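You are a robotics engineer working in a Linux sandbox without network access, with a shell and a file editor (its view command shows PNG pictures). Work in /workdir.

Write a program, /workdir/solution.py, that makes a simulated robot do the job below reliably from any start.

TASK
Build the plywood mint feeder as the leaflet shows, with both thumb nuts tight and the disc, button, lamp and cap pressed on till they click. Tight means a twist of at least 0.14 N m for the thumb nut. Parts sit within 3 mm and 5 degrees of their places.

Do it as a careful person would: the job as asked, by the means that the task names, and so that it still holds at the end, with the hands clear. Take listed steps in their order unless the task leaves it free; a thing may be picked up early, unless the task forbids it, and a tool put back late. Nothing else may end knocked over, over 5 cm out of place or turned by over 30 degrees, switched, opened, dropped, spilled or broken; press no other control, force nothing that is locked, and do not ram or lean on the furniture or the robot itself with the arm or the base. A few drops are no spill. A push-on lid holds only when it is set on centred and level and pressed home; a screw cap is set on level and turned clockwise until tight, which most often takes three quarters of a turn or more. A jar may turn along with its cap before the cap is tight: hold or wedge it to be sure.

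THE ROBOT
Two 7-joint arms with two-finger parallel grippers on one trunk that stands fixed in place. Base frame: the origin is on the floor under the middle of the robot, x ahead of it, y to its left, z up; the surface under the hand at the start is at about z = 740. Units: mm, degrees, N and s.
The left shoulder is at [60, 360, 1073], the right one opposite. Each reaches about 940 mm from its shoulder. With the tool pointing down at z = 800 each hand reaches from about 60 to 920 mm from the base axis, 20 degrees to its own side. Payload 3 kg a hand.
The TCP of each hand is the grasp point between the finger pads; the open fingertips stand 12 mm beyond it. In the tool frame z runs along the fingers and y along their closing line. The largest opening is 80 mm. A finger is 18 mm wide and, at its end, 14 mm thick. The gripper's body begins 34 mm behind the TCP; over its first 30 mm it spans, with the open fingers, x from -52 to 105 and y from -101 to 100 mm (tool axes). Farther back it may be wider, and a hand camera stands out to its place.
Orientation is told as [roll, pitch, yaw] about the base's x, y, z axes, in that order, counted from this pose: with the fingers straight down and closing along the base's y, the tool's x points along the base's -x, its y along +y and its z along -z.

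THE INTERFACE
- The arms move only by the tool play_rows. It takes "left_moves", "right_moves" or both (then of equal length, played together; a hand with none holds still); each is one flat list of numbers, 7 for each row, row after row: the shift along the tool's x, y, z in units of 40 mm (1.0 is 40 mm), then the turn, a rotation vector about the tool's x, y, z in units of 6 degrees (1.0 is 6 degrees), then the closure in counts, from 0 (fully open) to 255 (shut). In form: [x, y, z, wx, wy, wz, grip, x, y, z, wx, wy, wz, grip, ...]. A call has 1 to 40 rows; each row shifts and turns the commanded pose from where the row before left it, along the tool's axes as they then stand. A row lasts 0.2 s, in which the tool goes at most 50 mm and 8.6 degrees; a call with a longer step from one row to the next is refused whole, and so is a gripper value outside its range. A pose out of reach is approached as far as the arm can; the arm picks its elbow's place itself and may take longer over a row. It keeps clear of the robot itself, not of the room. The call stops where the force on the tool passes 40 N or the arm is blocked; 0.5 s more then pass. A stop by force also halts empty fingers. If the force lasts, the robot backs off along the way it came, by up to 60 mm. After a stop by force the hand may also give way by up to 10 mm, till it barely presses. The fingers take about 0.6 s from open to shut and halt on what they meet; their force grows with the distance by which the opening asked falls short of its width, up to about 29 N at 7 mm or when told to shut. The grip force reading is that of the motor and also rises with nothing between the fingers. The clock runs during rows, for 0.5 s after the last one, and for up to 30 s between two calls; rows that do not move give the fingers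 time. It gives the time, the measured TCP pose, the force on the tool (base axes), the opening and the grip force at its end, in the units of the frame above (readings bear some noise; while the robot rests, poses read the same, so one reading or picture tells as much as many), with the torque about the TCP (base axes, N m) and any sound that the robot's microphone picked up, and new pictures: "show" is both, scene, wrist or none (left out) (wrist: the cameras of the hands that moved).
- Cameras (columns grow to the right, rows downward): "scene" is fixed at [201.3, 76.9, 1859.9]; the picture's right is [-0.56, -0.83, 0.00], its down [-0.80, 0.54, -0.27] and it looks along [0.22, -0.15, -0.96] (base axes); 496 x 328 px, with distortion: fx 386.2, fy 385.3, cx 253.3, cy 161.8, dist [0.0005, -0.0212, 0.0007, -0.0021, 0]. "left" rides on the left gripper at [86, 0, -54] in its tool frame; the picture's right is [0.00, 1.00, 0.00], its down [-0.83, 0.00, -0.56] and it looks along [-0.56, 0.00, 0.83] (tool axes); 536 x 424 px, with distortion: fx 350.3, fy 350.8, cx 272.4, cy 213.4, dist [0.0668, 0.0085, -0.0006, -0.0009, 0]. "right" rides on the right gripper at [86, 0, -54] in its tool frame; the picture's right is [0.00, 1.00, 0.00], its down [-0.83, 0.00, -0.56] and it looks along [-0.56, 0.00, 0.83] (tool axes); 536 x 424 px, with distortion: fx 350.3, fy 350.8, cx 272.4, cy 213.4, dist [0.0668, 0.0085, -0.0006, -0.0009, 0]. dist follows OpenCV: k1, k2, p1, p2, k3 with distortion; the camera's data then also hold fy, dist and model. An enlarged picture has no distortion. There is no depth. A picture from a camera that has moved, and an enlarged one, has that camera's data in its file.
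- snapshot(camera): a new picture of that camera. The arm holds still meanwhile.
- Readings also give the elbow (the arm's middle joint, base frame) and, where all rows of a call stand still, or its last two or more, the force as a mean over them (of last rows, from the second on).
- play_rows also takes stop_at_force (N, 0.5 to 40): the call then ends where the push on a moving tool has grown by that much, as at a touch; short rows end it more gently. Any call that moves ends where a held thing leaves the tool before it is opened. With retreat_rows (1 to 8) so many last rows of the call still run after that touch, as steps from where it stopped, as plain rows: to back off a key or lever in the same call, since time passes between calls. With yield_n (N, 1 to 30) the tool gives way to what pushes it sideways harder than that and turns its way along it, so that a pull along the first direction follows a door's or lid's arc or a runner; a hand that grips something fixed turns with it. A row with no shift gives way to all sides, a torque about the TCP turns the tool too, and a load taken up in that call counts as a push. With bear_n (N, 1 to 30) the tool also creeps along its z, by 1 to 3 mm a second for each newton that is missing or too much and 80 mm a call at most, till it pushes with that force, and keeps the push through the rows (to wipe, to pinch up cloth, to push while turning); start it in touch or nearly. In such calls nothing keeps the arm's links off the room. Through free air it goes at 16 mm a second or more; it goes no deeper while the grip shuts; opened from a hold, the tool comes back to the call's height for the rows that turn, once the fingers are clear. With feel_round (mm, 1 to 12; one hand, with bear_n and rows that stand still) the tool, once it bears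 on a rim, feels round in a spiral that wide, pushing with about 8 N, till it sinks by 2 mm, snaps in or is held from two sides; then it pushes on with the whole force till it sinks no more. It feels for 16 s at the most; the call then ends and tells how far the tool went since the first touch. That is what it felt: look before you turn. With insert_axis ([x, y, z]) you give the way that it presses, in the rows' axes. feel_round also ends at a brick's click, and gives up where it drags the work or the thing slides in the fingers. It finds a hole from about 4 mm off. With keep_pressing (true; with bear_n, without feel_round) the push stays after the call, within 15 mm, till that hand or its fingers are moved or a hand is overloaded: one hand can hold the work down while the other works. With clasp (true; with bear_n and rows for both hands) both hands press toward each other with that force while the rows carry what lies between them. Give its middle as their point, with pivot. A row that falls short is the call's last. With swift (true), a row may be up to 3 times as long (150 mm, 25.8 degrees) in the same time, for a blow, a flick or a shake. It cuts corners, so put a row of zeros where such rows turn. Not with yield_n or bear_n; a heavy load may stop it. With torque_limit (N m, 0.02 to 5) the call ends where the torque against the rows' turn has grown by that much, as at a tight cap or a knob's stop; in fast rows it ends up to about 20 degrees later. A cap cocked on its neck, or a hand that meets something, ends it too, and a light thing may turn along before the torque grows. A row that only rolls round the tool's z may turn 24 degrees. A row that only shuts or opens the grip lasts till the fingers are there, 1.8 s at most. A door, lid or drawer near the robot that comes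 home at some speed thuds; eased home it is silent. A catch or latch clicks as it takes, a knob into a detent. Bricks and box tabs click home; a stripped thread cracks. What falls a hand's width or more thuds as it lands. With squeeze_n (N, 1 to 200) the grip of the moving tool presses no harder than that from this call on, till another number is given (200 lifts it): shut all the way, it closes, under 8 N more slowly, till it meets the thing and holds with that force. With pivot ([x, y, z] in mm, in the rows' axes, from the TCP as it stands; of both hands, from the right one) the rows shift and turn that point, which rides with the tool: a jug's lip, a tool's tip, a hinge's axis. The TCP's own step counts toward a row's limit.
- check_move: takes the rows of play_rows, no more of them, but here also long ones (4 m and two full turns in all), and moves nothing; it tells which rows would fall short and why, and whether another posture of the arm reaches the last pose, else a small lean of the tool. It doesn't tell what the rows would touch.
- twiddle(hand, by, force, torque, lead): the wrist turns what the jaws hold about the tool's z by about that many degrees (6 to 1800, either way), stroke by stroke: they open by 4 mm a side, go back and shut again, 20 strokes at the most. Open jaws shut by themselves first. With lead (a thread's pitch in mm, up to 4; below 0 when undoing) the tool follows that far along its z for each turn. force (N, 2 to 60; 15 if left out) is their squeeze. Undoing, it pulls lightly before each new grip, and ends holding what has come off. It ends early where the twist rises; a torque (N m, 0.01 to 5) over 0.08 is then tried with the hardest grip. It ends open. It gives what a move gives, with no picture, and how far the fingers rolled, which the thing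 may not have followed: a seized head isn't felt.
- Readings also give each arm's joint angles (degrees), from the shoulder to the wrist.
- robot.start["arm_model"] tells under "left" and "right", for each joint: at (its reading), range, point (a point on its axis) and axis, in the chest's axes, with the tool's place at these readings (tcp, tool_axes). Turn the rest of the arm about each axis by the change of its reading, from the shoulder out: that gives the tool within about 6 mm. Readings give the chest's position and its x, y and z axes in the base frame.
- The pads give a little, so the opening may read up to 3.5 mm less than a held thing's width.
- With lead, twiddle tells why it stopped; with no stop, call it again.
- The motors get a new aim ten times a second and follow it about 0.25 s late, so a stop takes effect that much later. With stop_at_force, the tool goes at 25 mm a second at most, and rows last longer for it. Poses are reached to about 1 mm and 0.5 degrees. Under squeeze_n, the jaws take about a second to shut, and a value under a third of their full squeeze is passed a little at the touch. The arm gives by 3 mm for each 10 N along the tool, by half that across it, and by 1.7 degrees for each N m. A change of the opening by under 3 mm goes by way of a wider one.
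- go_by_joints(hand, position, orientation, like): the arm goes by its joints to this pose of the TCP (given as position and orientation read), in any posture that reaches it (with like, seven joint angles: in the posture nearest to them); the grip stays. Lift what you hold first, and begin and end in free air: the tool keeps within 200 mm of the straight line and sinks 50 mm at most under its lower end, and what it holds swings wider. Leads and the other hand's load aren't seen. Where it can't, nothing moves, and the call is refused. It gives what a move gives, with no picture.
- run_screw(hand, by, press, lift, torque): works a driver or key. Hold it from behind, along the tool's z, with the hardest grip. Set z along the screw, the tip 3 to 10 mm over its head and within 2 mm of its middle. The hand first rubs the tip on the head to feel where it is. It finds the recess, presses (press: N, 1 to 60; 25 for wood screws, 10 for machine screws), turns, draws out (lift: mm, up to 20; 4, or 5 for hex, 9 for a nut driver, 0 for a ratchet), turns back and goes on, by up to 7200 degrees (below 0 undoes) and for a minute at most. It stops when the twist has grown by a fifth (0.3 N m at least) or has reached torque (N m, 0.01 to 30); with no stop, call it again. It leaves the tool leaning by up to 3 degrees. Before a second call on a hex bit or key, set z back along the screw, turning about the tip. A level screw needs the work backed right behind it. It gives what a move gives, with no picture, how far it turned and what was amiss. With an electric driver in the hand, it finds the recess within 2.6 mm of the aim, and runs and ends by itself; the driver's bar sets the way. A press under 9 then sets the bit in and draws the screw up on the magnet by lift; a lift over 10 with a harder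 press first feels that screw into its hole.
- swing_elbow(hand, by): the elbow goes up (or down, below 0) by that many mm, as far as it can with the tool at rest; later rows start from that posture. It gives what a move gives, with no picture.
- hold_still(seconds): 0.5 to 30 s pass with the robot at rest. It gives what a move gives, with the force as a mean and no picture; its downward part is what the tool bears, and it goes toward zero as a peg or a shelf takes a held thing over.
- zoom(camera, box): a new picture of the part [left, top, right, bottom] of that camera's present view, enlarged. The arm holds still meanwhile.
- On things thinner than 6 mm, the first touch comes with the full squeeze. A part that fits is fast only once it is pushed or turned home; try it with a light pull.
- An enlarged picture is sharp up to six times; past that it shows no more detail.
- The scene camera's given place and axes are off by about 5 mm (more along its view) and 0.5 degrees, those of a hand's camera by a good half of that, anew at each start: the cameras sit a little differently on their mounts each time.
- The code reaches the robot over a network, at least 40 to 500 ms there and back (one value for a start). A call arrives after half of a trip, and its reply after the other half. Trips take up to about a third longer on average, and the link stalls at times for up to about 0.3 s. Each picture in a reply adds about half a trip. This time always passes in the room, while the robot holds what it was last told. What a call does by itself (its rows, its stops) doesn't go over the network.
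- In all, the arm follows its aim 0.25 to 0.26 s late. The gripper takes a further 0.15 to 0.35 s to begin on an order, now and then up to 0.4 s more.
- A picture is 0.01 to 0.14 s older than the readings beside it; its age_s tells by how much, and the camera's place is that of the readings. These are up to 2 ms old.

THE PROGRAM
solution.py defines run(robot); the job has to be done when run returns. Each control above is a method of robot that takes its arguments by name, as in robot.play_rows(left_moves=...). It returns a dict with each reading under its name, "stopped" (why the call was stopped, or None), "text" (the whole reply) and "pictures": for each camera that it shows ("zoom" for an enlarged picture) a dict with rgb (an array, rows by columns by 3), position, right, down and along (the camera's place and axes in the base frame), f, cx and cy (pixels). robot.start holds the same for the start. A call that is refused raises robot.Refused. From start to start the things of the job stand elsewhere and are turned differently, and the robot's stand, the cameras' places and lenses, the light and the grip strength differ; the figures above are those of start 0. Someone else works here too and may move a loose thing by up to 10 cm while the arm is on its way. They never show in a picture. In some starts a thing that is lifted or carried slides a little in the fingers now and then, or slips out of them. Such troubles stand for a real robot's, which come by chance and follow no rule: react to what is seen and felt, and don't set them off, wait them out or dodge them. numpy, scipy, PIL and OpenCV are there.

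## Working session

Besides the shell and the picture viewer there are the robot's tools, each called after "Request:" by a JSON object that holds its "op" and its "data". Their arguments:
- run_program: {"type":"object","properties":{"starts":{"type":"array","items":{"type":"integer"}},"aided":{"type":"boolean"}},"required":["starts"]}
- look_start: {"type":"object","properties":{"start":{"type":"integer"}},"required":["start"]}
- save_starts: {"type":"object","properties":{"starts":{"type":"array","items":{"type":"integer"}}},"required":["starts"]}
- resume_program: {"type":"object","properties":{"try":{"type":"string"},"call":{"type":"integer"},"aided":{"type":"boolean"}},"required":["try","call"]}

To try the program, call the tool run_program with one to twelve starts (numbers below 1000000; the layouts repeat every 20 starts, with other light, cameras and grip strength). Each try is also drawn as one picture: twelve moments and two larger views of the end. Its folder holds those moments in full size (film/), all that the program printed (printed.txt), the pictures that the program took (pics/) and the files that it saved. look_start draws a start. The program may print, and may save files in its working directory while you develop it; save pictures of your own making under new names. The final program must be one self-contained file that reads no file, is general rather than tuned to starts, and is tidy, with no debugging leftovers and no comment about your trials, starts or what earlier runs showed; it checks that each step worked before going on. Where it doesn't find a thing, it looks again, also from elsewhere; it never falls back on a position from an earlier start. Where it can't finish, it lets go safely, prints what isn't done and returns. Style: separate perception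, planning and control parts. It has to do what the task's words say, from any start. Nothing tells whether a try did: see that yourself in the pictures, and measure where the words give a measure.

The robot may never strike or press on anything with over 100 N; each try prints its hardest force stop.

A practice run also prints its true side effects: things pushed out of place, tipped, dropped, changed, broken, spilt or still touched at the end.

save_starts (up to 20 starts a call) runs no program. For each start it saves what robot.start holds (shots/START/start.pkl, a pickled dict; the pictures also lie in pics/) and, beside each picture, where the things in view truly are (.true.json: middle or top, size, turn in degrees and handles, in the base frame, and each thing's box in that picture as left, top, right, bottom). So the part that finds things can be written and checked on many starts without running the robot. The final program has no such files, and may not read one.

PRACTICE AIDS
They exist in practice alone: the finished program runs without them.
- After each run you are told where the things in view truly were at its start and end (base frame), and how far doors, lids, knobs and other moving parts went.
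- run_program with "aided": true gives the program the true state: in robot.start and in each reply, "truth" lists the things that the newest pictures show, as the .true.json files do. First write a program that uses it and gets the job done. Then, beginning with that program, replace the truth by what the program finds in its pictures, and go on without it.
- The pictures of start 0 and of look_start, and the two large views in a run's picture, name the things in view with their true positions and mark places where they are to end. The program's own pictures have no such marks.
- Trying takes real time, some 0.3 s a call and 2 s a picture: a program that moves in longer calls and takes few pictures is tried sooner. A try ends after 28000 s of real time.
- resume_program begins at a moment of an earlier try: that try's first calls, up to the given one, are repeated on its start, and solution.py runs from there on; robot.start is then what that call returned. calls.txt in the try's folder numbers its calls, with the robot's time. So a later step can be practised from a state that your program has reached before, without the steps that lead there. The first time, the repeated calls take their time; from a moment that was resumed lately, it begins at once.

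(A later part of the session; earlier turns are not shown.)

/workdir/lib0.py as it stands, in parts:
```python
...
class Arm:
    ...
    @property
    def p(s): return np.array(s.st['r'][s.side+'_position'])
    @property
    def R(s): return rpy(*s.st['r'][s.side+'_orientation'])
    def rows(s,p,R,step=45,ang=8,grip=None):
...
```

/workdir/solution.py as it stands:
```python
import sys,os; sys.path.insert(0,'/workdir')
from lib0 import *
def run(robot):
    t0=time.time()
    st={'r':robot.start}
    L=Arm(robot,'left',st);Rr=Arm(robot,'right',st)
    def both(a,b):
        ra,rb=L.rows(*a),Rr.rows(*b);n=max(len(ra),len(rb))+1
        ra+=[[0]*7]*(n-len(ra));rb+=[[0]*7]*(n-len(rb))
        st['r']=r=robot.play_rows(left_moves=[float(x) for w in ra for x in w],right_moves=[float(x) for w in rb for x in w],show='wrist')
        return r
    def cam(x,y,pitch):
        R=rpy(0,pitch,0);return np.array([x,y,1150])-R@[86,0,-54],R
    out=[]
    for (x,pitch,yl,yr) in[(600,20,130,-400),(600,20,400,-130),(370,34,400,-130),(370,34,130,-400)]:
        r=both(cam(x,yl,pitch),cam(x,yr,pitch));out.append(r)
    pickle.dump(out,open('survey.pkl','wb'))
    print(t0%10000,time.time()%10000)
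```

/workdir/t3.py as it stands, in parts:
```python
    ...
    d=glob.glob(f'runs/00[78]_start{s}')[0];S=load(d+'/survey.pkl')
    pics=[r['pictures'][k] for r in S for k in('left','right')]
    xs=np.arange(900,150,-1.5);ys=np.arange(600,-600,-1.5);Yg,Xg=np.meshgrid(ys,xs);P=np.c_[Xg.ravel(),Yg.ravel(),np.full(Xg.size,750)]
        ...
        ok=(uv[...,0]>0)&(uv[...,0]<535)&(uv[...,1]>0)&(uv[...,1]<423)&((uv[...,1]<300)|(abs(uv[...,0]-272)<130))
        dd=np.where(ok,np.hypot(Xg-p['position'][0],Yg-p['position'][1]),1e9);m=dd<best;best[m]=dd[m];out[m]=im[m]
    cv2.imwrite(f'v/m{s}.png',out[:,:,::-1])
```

View /workdir/v/a.png

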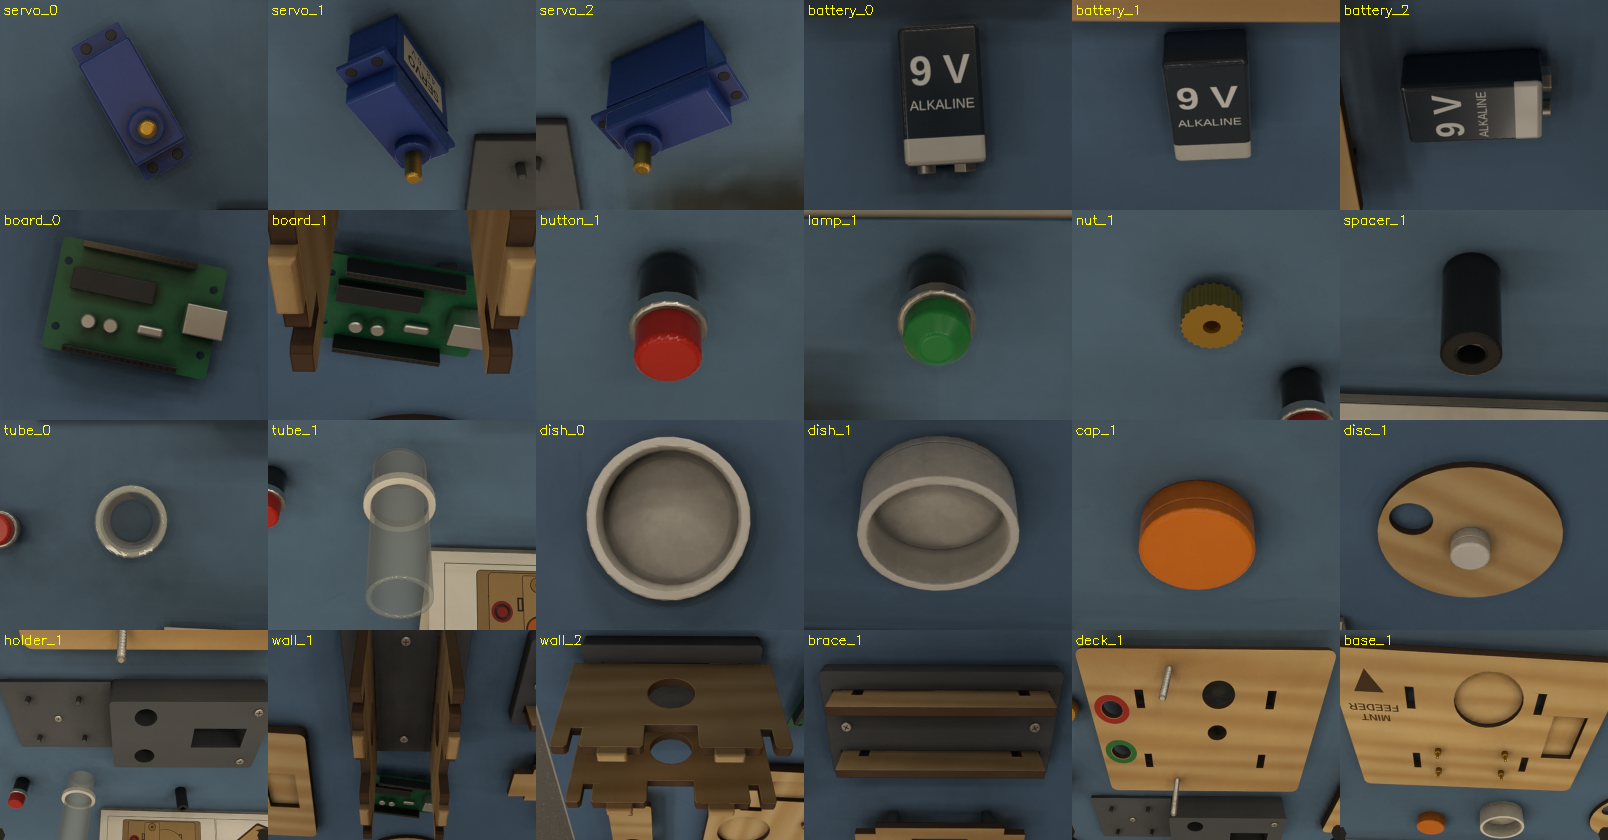

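```bash
mkdir -p /workdir/src && cd /workdir/src && cat > a_geometry.py <<'E'
"""Builds the plywood mint feeder of the leaflet with a two-armed robot.

The file has five parts: geometry, models of the parts, perception, planning and control,
followed by the steps of the leaflet.  Units are mm, degrees and N.  A pose is a 4 x 4 matrix.
"""
import itertools

import cv2
import numpy as np
from scipy.optimize import least_squares
from scipy.spatial import cKDTree
from scipy.spatial.transform import Rotation

# ======================================================================================
# Geometry
# ======================================================================================

inv = np.linalg.inv
norm = np.linalg.norm
UP = np.array([0.0, 0.0, 1.0])


def pose(x=0.0, y=0.0, z=0.0, yaw=0.0, pitch=0.0, roll=0.0):
    T = np.eye(4)
    T[:3, :3] = Rotation.from_euler("xyz", [roll, pitch, yaw], degrees=True).as_matrix()
    T[:3, 3] = x, y, z
    return T


def frame(origin, axes):
    T = np.eye(4)
    T[:3, :3] = Rotation.from_matrix(axes).as_matrix()
    T[:3, 3] = origin
    return T


def twist(v):
    """The pose made of a shift and a rotation vector."""
    T = np.eye(4)
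    T[:3, :3] = Rotation.from_rotvec(v[3:6], degrees=True).as_matrix()
    T[:3, 3] = v[:3]
    return T


def untwist(T):
    return np.r_[T[:3, 3], Rotation.from_matrix(T[:3, :3]).as_rotvec(degrees=True)]


def apply(T, points):
    return np.asarray(points) @ T[:3, :3].T + T[:3, 3]


def shifted(T, by):
    T = T.copy()
    T[:3, 3] += by
    return T


def unit(v):
    return v / np.maximum(norm(v, axis=-1, keepdims=True), 1e-9)


def wrap(angle, period=360.0):
    return (angle + period / 2) % period - period / 2


def yaw_of(T):
    return np.degrees(np.arctan2(T[1, 0], T[0, 0]))


def tilt_of(T):
    return np.degrees(np.arccos(np.clip(T[2, 2], -1, 1)))


def circle(diameter, x=0.0, y=0.0):
    n = int(np.clip(9 * np.sqrt(diameter / 2), 12, 64))
    a = np.arange(n) * 2 * np.pi / n
    r = diameter / 2 * (1 + (np.pi / n) ** 2 / 3)
    return np.c_[x + r * np.cos(a), y + r * np.sin(a)]


def box(length, width, x=0.0, y=0.0, corner=0.0):
    points = []
    for k, (sx, sy) in enumerate([(1, 1), (-1, 1), (-1, -1), (1, -1)]):
        for a in np.radians(90 * k + (np.arange(5) * 22.5 if corner else np.zeros(1))):
            points.append([x + sx * (length / 2 - corner) + corner * np.cos(a),
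                           y + sy * (width / 2 - corner) + corner * np.sin(a)])
    return np.array(points)


def mirrored(half):
    """The outline whose right half, from the bottom to the top, is given."""
    half = np.array(half, float)
    return np.vstack([half, half[::-1] * [-1, 1]])


class Solid:
    """A prism: an outline with holes, drawn out from low to high along z of its own frame."""

    def __init__(self, outline, low, high, face, side=None, holes=(), at=np.eye(4), exact=True):
        self.low, self.high, self.at, self.exact = low, high, at, exact
        self.face, self.side = face, side or face
        self.loops = [outline] + [hole[::-1] for hole in holes]
        self.start = np.vstack(self.loops)
        run = np.vstack([np.roll(loop, -1, 0) - loop for loop in self.loops])
        self.length = norm(run, axis=1)
        self.along = unit(run)
        self.normal = self.along[:, ::-1] * [1, -1]
        first = np.cumsum([0] + [len(loop) for loop in self.loops])
        self.before = np.concatenate([np.roll(np.arange(a, b), 1) for a, b in zip(first, first[1:])])
        self.crease = (self.along * self.along[self.before]).sum(1) < 0.8
        self.bounds = np.array([[*outline.min(0), low], [*outline.max(0), high]])

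    def cast(self, origin, rays, limit):
        """Which rays hit before their limit, how far away, on which normal, and whether on a side."""
        rays = np.where(abs(rays) < 1e-7, 1e-7, rays)
        a, b = (self.bounds[0] - origin) / rays, (self.bounds[1] - origin) / rays
        near, far = np.minimum(a, b), np.maximum(a, b)
        enter, leave = near.max(1), far.min(1)
        index = np.flatnonzero((enter < leave) & (leave > 0) & (enter < limit))
        flat = rays[index, :2].astype(np.float32)
        near, far = near[index, 2:], far[index, 2:]
        slope = flat @ np.float32(self.normal.T)
        slope[slope == 0] = 1e-9
        offset = self.start - origin[:2]
        t = np.float32((offset * self.normal).sum(1)) / slope
        s = t * (flat @ np.float32(self.along.T)) - np.float32((offset * self.along).sum(1))
        crosses = (s >= 0) & (s < self.length)
        beyond = crosses & (t > near)
        on_face = (beyond.sum(1) % 2 == 1) & (near[:, 0] > 0)
        t = np.where(beyond & (slope < 0) & (t < far) & (t > 0), t, np.inf)
        wall = t.argmin(1)
        depth = np.where(on_face, near[:, 0], t.min(1))
        normal = np.c_[self.normal[wall] * ~on_face[:, None], -np.sign(rays[index, 2]) * on_face]
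        hit = depth < limit[index]
        return index[hit], depth[hit], normal[hit], ~on_face[hit]

    def rim(self, step):
        """Evenly spaced points of the loops, and the wall on which each lies."""
        ends = np.cumsum(self.length)
        s = np.arange(step / 2, ends[-1], step) if ends[-1] > step else np.zeros(1)
        wall = np.searchsorted(ends, s)
        return self.start[wall] + self.along[wall] * (s - ends[wall] + self.length[wall])[:, None], wall

    def edges(self, eye, step):
        """Points and directions of the edges and outlines that face an eye."""
        facing = ((eye[:2] - self.start) * self.normal).sum(1) > 0
        xy, wall = self.rim(step)
        points, directions = [], []
        for z, open_to_eye in ((self.low, eye[2] < self.low), (self.high, eye[2] > self.high)):
            keep = facing[wall] | open_to_eye
            points.append(np.c_[xy, np.full(len(xy), z)][keep])
            directions.append(np.c_[self.along[wall], np.zeros(len(xy))][keep])
        upright = self.start[(facing != facing[self.before]) | (facing & self.crease)]
        for z in np.arange(self.low + step / 2, self.high - step / 4, step):
            points.append(np.c_[upright, np.full(len(upright), z)])
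            directions.append(np.tile(UP, (len(upright), 1)))
        return np.vstack(points), np.vstack(directions)

    def surface(self, step):
        """Points all over the surface, their normals, and whether they lie on a side."""
        low, high = self.bounds
        xs, ys, zs = (np.linspace(a, b, 2 * max(1, round((b - a) / step)) + 1)[1::2] for a, b in zip(low, high))
        grid = np.array(list(itertools.product(xs, ys)))
        above = np.r_[high[:2] + 1, high[2] + 1e5]
        grid = grid[self.cast(above, np.c_[grid, np.full(len(grid), high[2])] - above, np.full(len(grid), 1 + 1e-7))[0]]
        xy, wall = self.rim(step)
        points = [np.c_[grid, np.full(len(grid), z)] for z in (self.low, self.high)]
        normals = [np.tile(sign * UP, (len(grid), 1)) for sign in (-1, 1)]
        points += [np.c_[xy, np.full(len(xy), z)] for z in zs]
        normals += [np.c_[self.normal[wall], np.zeros(len(xy))]] * len(zs)
        points = np.vstack(points)
        return points, np.vstack(normals), np.arange(len(points)) >= 2 * len(grid)

    def cloud(self, step):
        """Points on the surface and on its rims."""
        xy = np.vstack([self.rim(step / 2)[0], self.start[self.crease]])
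        return np.vstack([self.surface(step)[0]] + [np.c_[xy, np.full(len(xy), z)] for z in (self.low, self.high)])
E
cat > b_models.py <<'E'


# ======================================================================================
# Models of the parts, of the fixtures and of the hand
# ======================================================================================

# Colours of level surfaces once a picture is balanced on the table, and the share that upright ones keep.
COLOURS = {
    "table": ((68, 86, 104), 0.5),
    "wood": ((170, 132, 82), 0.4),
    "cut": ((62, 42, 28), 0.5),
    "white": ((165, 155, 142), 0.6),
    "clear": ((110, 122, 128), 0.85),
    "black": ((28, 28, 28), 0.5),
    "grey": ((72, 72, 72), 0.45),
    "rack": ((48, 47, 48), 0.45),
    "steel": ((140, 133, 122), 0.55),
    "brass": ((150, 108, 36), 0.4),
    "blue": ((52, 60, 112), 0.45),
    "circuit": ((24, 62, 34), 0.5),
    "red": ((160, 38, 28), 0.6),
    "green": ((44, 120, 50), 0.6),
    "orange": ((182, 92, 28), 0.5),
    "hand": ((25, 25, 25), 0.8),
}
MATERIAL = {name: k for k, name in enumerate(COLOURS)}
ALONG_X = frame((0, 0, 0), [[0, 0, 1], [1, 0, 0], [0, 1, 0]])
ALONG_Y = frame((0, 0, 0), [[1, 0, 0], [0, 0, -1], [0, 1, 0]])
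SLOTS = [(x, y) for x in (-1, 1) for y in (-1, 1)]
PINS = [(30 * x, 13.5 * y) for x, y in SLOTS]
STUDS = [(26, -57), (26, 57)]


def ring(outer, inner, low, high, material, x=0.0, y=0.0, exact=True):
    holes = [circle(inner, x, y)] if inner else []
    return Solid(circle(outer, x, y), low, high, material, holes=holes, exact=exact)


def block(length, width, low, high, material, x=0.0, y=0.0, exact=True):
    return Solid(box(length, width, x, y), low, high, material, exact=exact)


def plywood(outline, low, high, holes=(), at=np.eye(4)):
    return Solid(outline, low, high, "wood", "cut", holes, at)


def base_solids():
    slots = [box(6.4, 20.4, 50 * x, 36 * y) for x, y in SLOTS]
    return [plywood(box(210, 150, corner=6), 0, 6, slots),
            plywood(box(210, 150, corner=6), 6, 12, slots + [circle(53, -10, -36), box(27.5, 49.5, -78, 0)]),
            *[ring(6, 0, 12, 17, "brass", x, y + 34, False) for x, y in PINS],
            *[ring(2.6, 0, 17, 22, "brass", x, y + 34, False) for x, y in PINS]]


def deck_solids():
    holes = [box(6.4, 16.4, 50 * x, 32 * y) for x, y in SLOTS]
    holes += [circle(15.4, -10, 0), circle(24.4, -10, -36), circle(16, 73, -22), circle(16, 73, 22)]
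    return [plywood(box(180, 144, corner=6), 0, 6, holes),
            ring(27, 16.2, 6, 6.1, "red", 73, -22), ring(27, 16.2, 6, 6.1, "green", 73, 22),
            *[ring(5, 0, 6, 46, "steel", x, y) for x, y in STUDS]]


def wall_solids():
    half = [(26, 9), (26, 0), (46, 0), (46, 9), (67, 9), (67, 88.6), (57, 88.6), (57, 73.5), (50.4, 73.5),
            (50.4, 88.6), (15.3, 88.6), (15.3, 70)]
    return [plywood(mirrored(half), -3, 3, [circle(30, 0, 40.5)], ALONG_X),
            *[block(5, 15, 88.6, 94, "wood", 0, y, False) for y in (-32, 32)]]


def brace_solids():
    half = [(46.75, 0), (46.75, 15.5), (53.25, 15.5), (53.25, 0), (65, 0), (65, 30)]
    return [plywood(mirrored(half), -3, 3, at=ALONG_Y)]


def plate_solids():
    half = [(46.5, -21), (46.5, -15), (62, -15), (62, 15), (46.5, 15), (46.5, 21)]
    return [plywood(mirrored(half), 0, 6, [box(41.3, 21.3)])]


def board_solids():
    return [Solid(box(68, 46), 0, 1.6, "circuit", holes=[circle(3.2, x, y) for x, y in PINS]),
            block(16, 12, 1.6, 12, "steel", -28, 0), block(34, 8.5, 1.6, 6, "black", 10, -7.2),
            *[block(47, 2.6, 1.6, 10, "black", 2.5, y) for y in (-21.6, 21.6)]]


def knob_solids(colour):
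    return [ring(15.4, 0, 0, 18, "black"), ring(20, 0, 18, 22, "steel")] + {
        "red": [ring(16.5, 0, 22, 32, colour)],
        "green": [ring(16.5, 0, 22, 27, colour), ring(10, 0, 27, 32, colour, exact=False)]}[colour]


SOLIDS = {
    "base": base_solids(),
    "deck": deck_solids(),
    "wall": wall_solids(),
    "brace": brace_solids(),
    "plate": plate_solids(),
    "board": board_solids(),
    "button": knob_solids("red"),
    "lamp": knob_solids("green"),
    "dish": [ring(52, 0, 0, 2, "white"), ring(52, 46, 2, 20, "white")],
    "battery": [block(26, 36.5, 0, 17.5, "black", 0, 5.75), block(26, 8.5, 0, 17.5, "white", 0, -16.75),
                block(20, 3, 5, 12.5, "steel", 0, -22.5, False)],
    "servo": [block(40, 20, 0, 38, "blue"), block(54, 18, 27, 29.5, "blue"),
              ring(13, 0, 38, 42, "blue", -10), ring(6, 0, 42, 53, "brass", -10)],
    "disc": [plywood(circle(102), 0, 6, [circle(23.5, 36)]), ring(22, 0, 6, 18, "white")],
    "spacer": [ring(13, 6, 0, 25, "black")],
    "bridge": [plywood(box(40, 138, corner=3), 0, 6, [circle(28.6)] + [circle(5.6, 0, y) for _, y in STUDS])],
    "nut": [ring(19.6, 5.6, 0, 14.5, "brass")],
    "tube": [ring(28, 25, 0, 85, "clear"), ring(35, 28, 22, 27, "white")],
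    "cap": [ring(34, 0, 0, 13, "orange")],
}


class Thing:
    """A part or a fixture, and where it is believed to be."""

    clouds = {}

    def __init__(self, kind, T, solids=None):
        self.kind, self.T = kind, T
        self.solids = solids or SOLIDS[kind]
        self.radius = max(norm(abs(solid.bounds).max(0)) + norm(solid.at[:3, 3]) for solid in self.solids)

    @property
    def shape(self):
        """Points on the surface, in the thing's own frame."""
        if self.kind not in self.clouds:
            self.clouds[self.kind] = np.vstack([apply(solid.at, solid.cloud(4.0)) for solid in self.solids])
        return self.clouds[self.kind]

    @property
    def cloud(self):
        return apply(self.T, self.shape)


def hand_model(tool, width):
    """The fingers, for what they hide from the hand's camera."""
    solids = []
    for sign in (-1, 1):
        solids.append(block(19, 15, -7, 12.5, "hand", 0, sign * (width / 2 + 7), False))
        solids.append(block(23, 28, -40, -5, "hand", 0, sign * (width / 2 + 13.5), False))
    return Thing("hand", tool, solids)
E
cat > c_perception.py <<'E'


# ======================================================================================
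# Perception: pictures, edge fitting and camera calibration
# ======================================================================================

DOWN = np.diag([-1.0, 1.0, -1.0, 1.0])
ALBEDO = np.array([colour for colour, _ in COLOURS.values()], float)
UPRIGHT = np.array([share for _, share in COLOURS.values()])


def tool_pose(reply, side):
    roll, pitch, yaw = reply[side + "_orientation"]
    return pose(*reply[side + "_position"], yaw, pitch, roll) @ DOWN


def picture_pose(picture):
    return frame(picture["position"], np.c_[picture["right"], picture["down"], picture["along"]])


class Camera:
    """A hand camera: its mount as told, and what calibration adds to it."""

    def __init__(self, start, side):
        self.lens = start["pictures"][side]
        tool = tool_pose(start, side)
        seen = inv(tool) @ picture_pose(self.lens)
        self.mount = frame((86, 0, -54), seen[:3, :3])
        self.offset = tool[:3, :3] @ (seen[:3, 3] - self.mount[:3, 3])
        self.error = np.zeros(6)
        self.gain = np.ones(3)


class View:
    """A picture without distortion, together with the hand that took it."""

    def __init__(self, picture, camera, width):
        self.camera, self.width = camera, width
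        self.focus = np.array([picture["f"], picture.get("fy", picture["f"])])
        self.centre = np.array([picture["cx"], picture["cy"]])
        self.raw = np.float32(picture["rgb"])
        self.size = np.array(self.raw.shape[1::-1])
        if "dist" in picture:
            matrix = np.vstack([np.c_[np.diag(self.focus), self.centre], UP])
            maps = cv2.initUndistortRectifyMap(matrix, np.array(picture["dist"]), None, matrix,
                                               tuple(self.size), cv2.CV_32FC1)
            self.raw = cv2.remap(self.raw, *maps, cv2.INTER_CUBIC, borderMode=cv2.BORDER_REPLICATE)
        self.smooth = cv2.GaussianBlur(self.raw, (0, 0), 0.8)
        self.told = shifted(picture_pose(picture), -camera.offset)
        self.tool = self.told @ inv(camera.mount)

    @property
    def T(self):
        return self.told @ twist(self.camera.error)

    def project(self, points):
        local = apply(inv(self.T), points)
        return local[..., :2] / np.maximum(local[..., 2:], 1e-3) * self.focus + self.centre

    def rays(self, pixels):
        """Rays of unit depth."""
        return np.c_[(pixels - self.centre) / self.focus, np.ones(len(pixels))] @ self.T[:3, :3].T

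    def inside(self, pixels, margin=0.0):
        return ((pixels >= margin) & (pixels <= self.size - 1 - margin)).all(-1)

    def colours(self, pixels):
        pixels = np.float32(pixels)
        return self.camera.gain * cv2.remap(self.smooth, pixels[..., 0], pixels[..., 1], cv2.INTER_LINEAR,
                                            borderMode=cv2.BORDER_REPLICATE)

    def render(self, pixels, things):
        """Depth, material, colour and index of the thing that the models show at these pixels."""
        eye, rays = self.T[:3, 3], self.rays(pixels)
        depth = np.full(len(rays), 1e4)
        material = np.zeros(len(rays), int)
        level = np.ones(len(rays))
        owner = np.full(len(rays), -1)
        directions = unit(rays)
        for k, thing in enumerate([*things, hand_model(self.tool, self.width)]):
            to = thing.T[:3, 3] - eye
            near = np.flatnonzero(to @ to - (directions @ to) ** 2 < thing.radius ** 2)
            for solid in thing.solids if len(near) else ():
                T = thing.T @ solid.at
                index, far, normal, side = solid.cast(apply(inv(T), eye), rays[near] @ T[:3, :3], depth[near])
                index = near[index]
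                depth[index], owner[index], level[index] = far, k, np.clip(normal @ T[2, :3], 0, 1)
                material[index] = np.where(side, MATERIAL[solid.side], MATERIAL[solid.face])
        colour = ALBEDO[material] * (UPRIGHT[material] + (1 - UPRIGHT[material]) * level)[:, None]
        return depth, material, colour, owner


class Edges:
    """The edges that a thing should show in a view, and how the picture responds across each."""

    STEP = 0.5

    def __init__(self, view, thing, others, reach):
        self.view = view
        eye = view.T[:3, 3]
        scale = view.focus[0] / norm(thing.T[:3, 3] - eye)
        points, directions = [], []
        for solid in thing.solids:
            if solid.exact:
                step = max(4 / scale, thing.radius / 60)
                p, d = solid.edges(apply(inv(thing.T @ solid.at), eye), step)
                points.append(apply(solid.at, p))
                directions.append(d @ solid.at[:3, :3].T)
        points, directions = np.vstack(points), np.vstack(directions)
        world = apply(thing.T, points)
        pixels = view.project(world)
        along = view.project(apply(thing.T, points + 0.1 * directions)) - pixels
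        keep = view.inside(pixels, 4) & (norm(along, axis=1) > 0.015 * scale)
        points, world, pixels, across = points[keep], world[keep], pixels[keep], unit(along[keep])[:, ::-1] * [1, -1]
        depth = apply(inv(view.T), world)[:, 2]
        sides = np.vstack([pixels + k * across for k in (-1.3, 1.3, -0.2, 0.2)])
        far, material, colour, _ = (a.reshape(4, len(pixels), *a.shape[1:])
                                    for a in view.render(sides, [thing, *others]))
        weights, contrast = self.telling_colour(colour[0], colour[1])
        keep = ((far[2:].max(0) > depth - 0.7) & (far[2:].min(0) < depth + 0.7 + 2 / scale)
                & (material != MATERIAL["hand"]).all(0) & (contrast > 1.6))
        self.points, self.pixels, self.across = points[keep], pixels[keep], across[keep]
        self.materials = material[:2, keep].T
        self.weight = np.minimum(contrast[keep] / 6, 1)
        self.scale = view.focus[0] / depth[keep]
        self.half = int(min(reach * scale + 3, 120) / self.STEP)
        self.response = self.respond(weights[keep]) if keep.any() else np.zeros((0, 2 * self.half + 1))

    @staticmethod
    def telling_colour(first, second):
        """The mix of channels that tells two colours apart whatever the shade, and how well it does."""
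        spread = 16 * np.eye(3) + sum(0.04 * c[:, :, None] * c[:, None] + 0.001 * (c ** 2)[:, :, None] * np.eye(3)
                                      for c in (first, second))
        weights = np.linalg.solve(spread, (second - first)[..., None])[..., 0]
        contrast = (weights * (second - first)).sum(1)
        return weights / np.maximum(contrast, 1e-6)[:, None], np.sqrt(contrast)

    def respond(self, weights):
        s = np.arange(-self.half - 2, self.half + 3) * self.STEP
        line = self.pixels[:, None] + self.across[:, None] * s[:, None]
        profile = (self.view.colours(line) * weights[:, None]).sum(2)
        return (profile[:, 4:] - profile[:, :-4]) * self.view.inside(line[:, 2:-2], 1)

    def offsets(self, T):
        """How far across each edge the model moves if the thing is at T, in pixels."""
        return ((self.view.project(apply(T, self.points)) - self.pixels) * self.across).sum(1)

    def support(self, offsets, blur):
        """How well the picture shows edges at each row of offsets."""
        peaks = np.float32(np.clip(self.response / 0.3, 0, 1.5) ** 0.7)
        width = blur * np.median(self.scale) / self.STEP
        if width > 0.7:
            peaks = cv2.dilate(peaks, np.ones((1, 2 * int(width / 2) + 1)))
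            peaks = cv2.GaussianBlur(peaks, (2 * int(2 * width) + 1, 1), width / 1.5)
        column = np.clip(np.rint(offsets / self.STEP).astype(int) + self.half, 0, 2 * self.half)
        return peaks[np.arange(len(peaks)), column] @ self.weight

    def nearest(self, offsets, window):
        """The offsets of the edges found within a window round those given, and which were found."""
        s = (np.arange(2 * self.half + 1) - self.half) * self.STEP
        r = self.response
        peak = np.zeros(r.shape, bool)
        peak[:, 1:-1] = (r[:, 1:-1] >= r[:, :-2]) & (r[:, 1:-1] > r[:, 2:]) & (r[:, 1:-1] > 0.09)
        away = (s - offsets[:, None]) / window[:, None]
        merit = np.where(peak & (abs(away) < 1), r * (1 - 0.6 * away ** 2), 0)
        row, k = np.arange(len(r)), np.clip(merit.argmax(1), 1, len(s) - 2)
        a, b, c = r[row, k - 1], r[row, k], r[row, k + 1]
        return s[k] + self.STEP * np.clip(0.5 * (a - c) / np.minimum(a - 2 * b + c, -1e-6), -1, 1), merit.max(1) > 0


def fit(thing, views, others, spread, about=None):
    """Moves a thing to where its edges are seen and returns the share of them that were found.

    The spread tells how far it may be off in the six directions of the frame called about.
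    """
    spread = np.maximum(np.array(spread, float), 1e-3)
    about = frame(thing.T[:3, 3], np.eye(3)) if about is None else about
    local = inv(about) @ thing.T
    lever = np.r_[1, 1, 1, np.radians([thing.radius + norm(local[:3, 3])] * 3)]
    chance = np.random.default_rng(0)
    x, quality = np.zeros(6), 0.0
    doubt = min(2.5 * norm(spread * lever), 30.0)

    def placed(v):
        return about @ twist(v) @ local

    for reach in [r for r in (doubt, doubt / 2, doubt / 5) if r > 1.2] + [1.2, 0.6]:
        thing.T = placed(x)
        sets = [e for e in (Edges(view, thing, others, reach) for view in views) if len(e.points) > 4]
        if not sets:
            return 0.0
        slopes = [np.stack([e.offsets(placed(x + 0.01 * d)) * 100 for d in np.eye(6)], 1) for e in sets]
        step = np.zeros(6)
        for share in (1, 0.4, 0.15) if reach > 0.6 else ():
            tries = step + chance.normal(size=(700, 6)) * spread * share * min(1.2, 2 * reach / doubt)
            tries[0] = step
            merit = sum(e.support(tries @ J.T, reach * share / 8) for e, J in zip(sets, slopes))
            merit = merit / sum(e.weight.sum() for e in sets) - 0.006 * (((x + tries) / spread) ** 2).sum(1)
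            step = tries[merit.argmax()]
        for window in (0.6, 0.4, 0.3):
            A, b = np.diag(spread ** -2), -x / spread ** 2
            found = 0.0
            for e, J in zip(sets, slopes):
                limit = np.maximum(window * e.scale, 1.5 + window)
                seen, ok = e.nearest(J @ step, limit)
                noise = np.maximum(0.05 * e.scale, 0.35)
                w = e.weight * ok / (noise ** 2 + (seen - J @ step) ** 2) * min(0.3, 60 / len(J))
                A, b = A + J.T @ (J * w[:, None]), b + J.T @ (seen * w)
                found += e.weight @ (ok & (abs(seen - J @ step) < np.maximum(0.3 * e.scale, 1.0)))
            step = np.linalg.solve(A, b)
        x = x + step
        quality = found / sum(e.weight.sum() for e in sets)
    thing.T = placed(x)
    return quality


def calibrate(sightings, others):
    """Finds the cameras' errors and the level poses of things from views of them, all together."""
    cameras = list({view.camera: 0 for _, view in sightings})
    things = list({thing: 0 for thing, _ in sightings})
    poses = [thing.T for thing in things]
    x = np.r_[np.ravel([camera.error for camera in cameras]), np.zeros(4 * len(things))]
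    prior = np.r_[np.tile([4, 4, 8, 0.4, 0.4, 0.4], len(cameras)), np.tile([20, 20, 10, 20], len(things))]

    def adopt(v):
        for k, camera in enumerate(cameras):
            camera.error = v[6 * k:6 * k + 6]
        for thing, T, (dx, dy, dz, turn) in zip(things, poses, v[6 * len(cameras):].reshape(-1, 4)):
            thing.T = shifted(T, (dx, dy, dz)) @ pose(yaw=turn)

    def misfit(v, matches):
        adopt(v)
        return np.concatenate([(e.offsets(thing.T) - seen)[ok] * e.weight[ok] for thing, e, seen, ok in matches]
                              + [v / prior])

    return adopt, misfit, x
E
cat > ../mk.py <<'E'
#!/usr/bin/env python3
import glob,sys
parts=sorted(glob.glob('/workdir/src/[a-y]_*.py'))
txt=''.join(open(p).read() for p in parts)
open('/workdir/core.py','w').write(txt)
for e in sys.argv[1:]: txt+='\n\n'+open(e).read()
open('/workdir/solution.py','w').write(txt)
E
cat > ../dbg.py <<'E'
import numpy as np,cv2,pickle
np.set_printoptions(precision=2,suppress=True,linewidth=200)
def overlay(S,view,things,others=(),k=1,gain=1.3,crop=None):
    im=np.clip(view.raw*view.camera.gain*gain,0,255).astype(np.uint8)[:,:,::-1].copy()
    im=cv2.resize(im,None,fx=k,fy=k,interpolation=cv2.INTER_CUBIC);al=[]
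    for t in things:
        e=S.Edges(view,t,[o for o in [*things,*others] if o is not t],1.)
        if not len(e.points): continue
        seen,ok=e.nearest(np.zeros(len(e.points)),np.maximum(.3*e.scale,1.5));al.append(e.pixels)
        for p,o in zip(e.pixels,ok): cv2.circle(im,tuple(int(v) for v in np.rint(((p+.5)*k-.5)*16)),8,(0,255,0) if o else (0,0,255),-1,16,4)
    if crop and al:
        a=np.vstack(al)*k;x0,y0=np.maximum(a.min(0)-crop,0).astype(int);x1,y1=(a.max(0)+crop).astype(int);im=im[y0:y1,x0:x1]
    return im
def sheet(ims,cols,name):
    rows=[]
    for i in range(0,len(ims),cols):
        h=max(m.shape[0] for m in ims[i:i+cols]);rows.append(np.hstack([np.pad(m,((0,h-m.shape[0]+3),(0,3),(0,0))) for m in ims[i:i+cols]]))
    w=max(r.shape[1] for r in rows);cv2.imwrite(name,np.vstack([np.pad(r,((0,0),(0,w-r.shape[1]),(0,0))) for r in rows]))
def load(f): return pickle.load(open(f,'rb'))
E
cd .. && cat > t4.py <<'E'
import sys,time,glob,os;import core as S;from core import *;from dbg import *
st=load('shots/0/start.pkl');C={s:Camera(st,s) for s in('left','right')}
C['right'].error=np.array([0.34,1.13,9.39,-0.15,0.05,-0.24]);C['left'].error=np.array([-1.37,3.35,4.19,0.17,0.05,-0.31])
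I={'base':(479.7,-39.1,740,-93.6),'deck':(385,-290,762,-90),'bridge':(332,-40,756,0),'servo':(455,-451,740,-151),'button':(632,-434,740,0),'tube':(628,-367,740,0),'nut':(590,-469.5,740,0),'spacer':(649,-254,740,0),'cap':(634,-80,740,0),'lamp':(281,-176,740,0),'dish':(624,-5,740,0),'disc':(624.3,157.5,740,-116),'board':(489,150,750,-101),'battery':(523,308,740,94),'plate':(460,305,756,-90),'brace':(338,305,743,-90),'brace2':(382,305,743,-90),'wall':(370,175,743,0),'wall2':(370,125,743,0)}
I['wall']=(370,175,743,-90);I['wall2']=(370,125,743,-90)
W={n:Thing(n.strip('2'),pose(*v)) for n,v in I.items()}
def views(n): 
    o=[]
    for f in sorted(glob.glob(f"runs/005_start0/{n.strip('2')}_?.pkl")):
        p=load(f);o.append(View(p,C[p['side']],80))
    return o
if __name__=='__main__':
  print(C['left'].offset,C['right'].offset)
  ims=[]
  for n in (sys.argv[1:] or W):
    t=W[n];V=views(n);t0=time.time();O=[o for o in W.values() if o is not t]
    q=fit(t,V,O,[1.5,1.5,.7,.01,.01,0 if n in('button','tube','nut','spacer','cap','lamp','dish') else 1.5])
    print(n,t.T[:3,3],round(yaw_of(t.T),2),'q %.2f'%q,'%.1fs'%(time.time()-t0))
    ims+=[overlay(S,v,[t],O,crop=15) for v in V]
  sheet(ims,4,'v/a.png')
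E
python3 mk.py && python3 t4.py
```

```text
[-0.1  0.2  0.5] [ 0.8 -0.3 -0.4]
base [480.34 -39.35 740.01] -93.6 q 0.85 1.9s
deck [ 385.74 -290.33  762.12] -89.84 q 0.75 1.9s
bridge [332.62 -40.16 755.92] 0.15 q 0.96 0.9s
servo [ 455.4  -451.59  739.2 ] -150.64 q 0.50 1.3s
button [ 632.6  -433.87  738.96] 0.0 q 0.52 0.6s
tube [ 628.46 -367.2   741.92] 0.0 q 0.61 0.5s
nut [ 591.52 -467.77  739.46] 0.0 q 0.64 0.5s
spacer [ 649.77 -254.62  740.11] -0.0 q 0.87 0.3s
cap [634.03 -79.8  739.89] 0.0 q 0.01 0.3s
lamp [ 281.9  -176.18  739.97] -0.0 q 0.60 0.5s
dish [624.39  -5.41 739.95] 0.0 q 0.84 0.8s
disc [624.57 157.2  739.7 ] -115.74 q 0.48 0.9s
board [488.76 149.59 749.74] -101.1 q 0.59 1.8s
battery [523.25 308.21 739.25] 94.03 q 0.52 0.6s
plate [460.01 304.98 755.45] -90.02 q 0.90 1.0s
brace [338.   305.06 743.  ] -89.95 q 0.55 0.7s
brace2 [381.95 305.05 742.72] -90.01 q 0.58 0.8s
wall [370.06 175.02 742.65] -90.02 q 0.75 1.3s
wall2 [370.1  125.13 742.72] -90.09 q 0.78 1.2s
```

```bash
cd /workdir && cat > t5.py <<'E'
import glob;from core import *;from dbg import *
for s in (20,21,22):
    Sv=load(glob.glob(f'runs/00[78]_start{s}')[0]+'/survey.pkl')
    for side in('left','right'):
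        o=[]
        for r in Sv:
            P=picture_pose(r['pictures'][side]);T=tool_pose(r,side)
            M=np.array([[0,-.8268,-.5625],[1,0,0],[0,-.5625,.8268]]);tool=P@inv(frame((86,0,-54),M))
            o.append(np.r_[tool[:3,3]-T[:3,3],untwist(inv(T)@tool)[3:]])
        print(s,side);print(np.array(o))
o=[]
for f in sorted(glob.glob('runs/005_start0/*.pkl')):
    p=load(f)
    if p['side']=='right':
        tool=picture_pose(p)@inv(frame((86,0,-54),M));o.append(np.r_[p['tcp'],tool[:3,3]-p['tcp'],untwist(inv(frame(p['tcp'],p['R']))@tool)[3:]])
print(np.array(o))
E
python3 t5.py
```

```text
20 left
[[-0.33 -0.06  0.66  0.08 -0.02 -0.02]
 [-0.42 -0.28  0.47  0.08 -0.02 -0.  ]
 [-0.2   0.05  0.41 -0.02  0.03  0.03]
 [-0.47 -0.28  0.72  0.08 -0.03 -0.04]]
20 right
[[-0.3   1.39 -0.65 -0.   -0.02  0.  ]
 [-0.37  1.07 -0.31  0.01 -0.03  0.02]
 [-0.41  1.41 -0.82  0.07  0.04 -0.01]
 [-0.52  1.45 -0.67  0.01  0.01  0.01]]
21 left
[[-0.42 -0.4   0.45  0.08 -0.    0.07]
 [-0.66 -0.25  0.41  0.1   0.03 -0.01]
 [-0.22 -0.36  0.59  0.09 -0.03  0.  ]
 [-0.26 -0.4   0.47  0.1  -0.    0.05]]
21 right
[[-1.62  0.87 -0.77  0.03  0.03 -0.01]
 [-1.69  0.8  -0.5   0.08  0.01  0.03]
 [-1.44  0.76 -0.64  0.03  0.04  0.  ]
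 [-1.3   0.61 -0.57  0.12 -0.02  0.  ]]
22 left
[[-0.44  0.19  0.3  -0.03  0.03  0.08]
 [-0.29  0.28  0.34 -0.07 -0.01  0.12]
 [-0.16 -0.02  0.29 -0.07 -0.01  0.04]
 [-0.27  0.11  0.51 -0.03  0.05  0.09]]
22 right
[[ 0.72  0.8  -0.4  -0.08  0.05  0.12]
 [ 0.59  0.69 -0.44 -0.06 -0.01  0.05]
 [ 0.73  0.74 -0.22 -0.1   0.03  0.05]
 [ 1.06  0.66 -0.41 -0.1   0.01  0.04]]
[[ 519.3   -40.1   916.1     1.11   -0.4    -0.31    0.07    0.03    0.03]
 [ 393.8   -38.    899.      0.9    -0.19   -0.33    0.05    0.01   -0.06]
 [ 479.8  -127.    898.7     0.85   -0.56   -0.78    0.06    0.1     0.08]
 [ 372.8   -40.    892.4     1.23   -0.36   -0.46   -0.12   -0.04   -0.11]
 [ 265.9   -39.9   882.1     1.09   -0.22   -0.64    0.05    0.02   -0.06]
 [ 331.5  -106.2   881.2     1.27   -0.65   -0.89    0.07    0.13    0.16]
 [ 671.1  -434.3   892.9     0.88   -0.17   -0.08    0.     -0.01   -0.1 ]
 [ 566.1  -434.1   881.      0.78    0.05   -0.57    0.08    0.03   -0.01]
 [ 631.5  -501.    881.4     1.16   -0.27   -0.59    0.14    0.11    0.06]
 [ 670.4   -90.6   894.8     0.9    -0.49   -0.45    0.01    0.03    0.  ]
 [ 556.8   -89.9   882.7     0.8    -0.43   -0.88    0.05    0.06   -0.02]
 [ 424.1  -288.3   938.2     0.74   -0.42   -0.14    0.12   -0.02   -0.1 ]
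 [ 316.8  -289.9   920.6     1.02   -0.27   -0.38    0.03    0.12   -0.05]
 [ 384.5  -378.    918.2     1.26   -0.5    -1.17    0.02    0.05    0.  ]
 [ 579.4  -311.3   923.7     1.05   -1.46   -0.84   -0.01   -0.1     0.07]
 [ 453.6  -310.1   909.5     0.52    0.25   -0.62    0.05    0.12   -0.06]
 [ 321.1  -176.3   893.6     1.07   -0.3    -0.51    0.12    0.11    0.07]
 [ 239.3  -175.4   885.7     1.26   -0.76   -0.37    0.03    0.15   -0.02]
 [ 629.9  -468.    885.8     1.16   -0.76   -0.26   -0.01   -0.01   -0.06]
 [ 524.5  -469.9   874.4     1.02   -0.39   -0.5     0.07    0.12   -0.03]
 [ 589.6  -536.7   875.3     1.07   -0.69   -1.      0.01    0.1     0.09]
 [ 495.5  -451.4   903.6     1.09   -0.73   -0.39    0.04   -0.01   -0.08]
 [ 388.9  -451.9   890.2     0.01   -0.52   -0.19    0.03    0.08   -0.03]
 [ 455.6  -516.8   892.5     1.07   -0.55   -0.85    0.06    0.08    0.1 ]
 [ 690.   -254.9   899.4     0.95   -0.39   -0.38   -0.09   -0.07   -0.13]
 [ 576.4  -254.1   884.7     0.7    -0.66   -0.38    0.08    0.06   -0.03]
 [ 666.8  -366.9   947.1     1.22    0.11   -0.12   -0.11   -0.1    -0.12]
 [ 541.7  -367.6   927.7     0.62    0.19   -0.38    0.07    0.08   -0.01]
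 [ 627.8  -454.7   927.8     1.27    0.16   -0.71    0.08    0.06    0.14]]
```

View /workdir/v/a.png

```text
read_image /workdir/v/a.png failed: ret.returncode=1, ret.stderr=b'convert: the picture is 2055x5128 pixels; each side may be at most 4096\n'
```

```bash
cd /workdir && sed -i 's/^  sheet(ims,4,/  sheet(ims,6,/' t4.py && python3 t4.py servo button tube nut cap lamp disc board battery && python3 -c "
import cv2;print(cv2.imread('v/a.png').shape)"
```

```text
[-0.1  0.2  0.5] [ 0.8 -0.3 -0.4]
servo [ 455.4  -451.59  739.2 ] -150.64 q 0.50 1.0s
button [ 632.6  -433.87  738.96] 0.0 q 0.52 0.6s
tube [ 628.46 -367.2   741.92] 0.0 q 0.61 0.4s
nut [ 591.52 -467.77  739.46] 0.0 q 0.64 0.7s
cap [634.03 -79.8  739.89] 0.0 q 0.01 0.3s
lamp [ 281.9  -176.18  739.97] -0.0 q 0.60 0.4s
disc [624.57 157.2  739.7 ] -115.74 q 0.48 0.8s
board [488.76 149.59 749.74] -101.1 q 0.59 2.1s
battery [523.25 308.21 739.25] 94.03 q 0.52 0.6s
(1661, 1894, 3)
```

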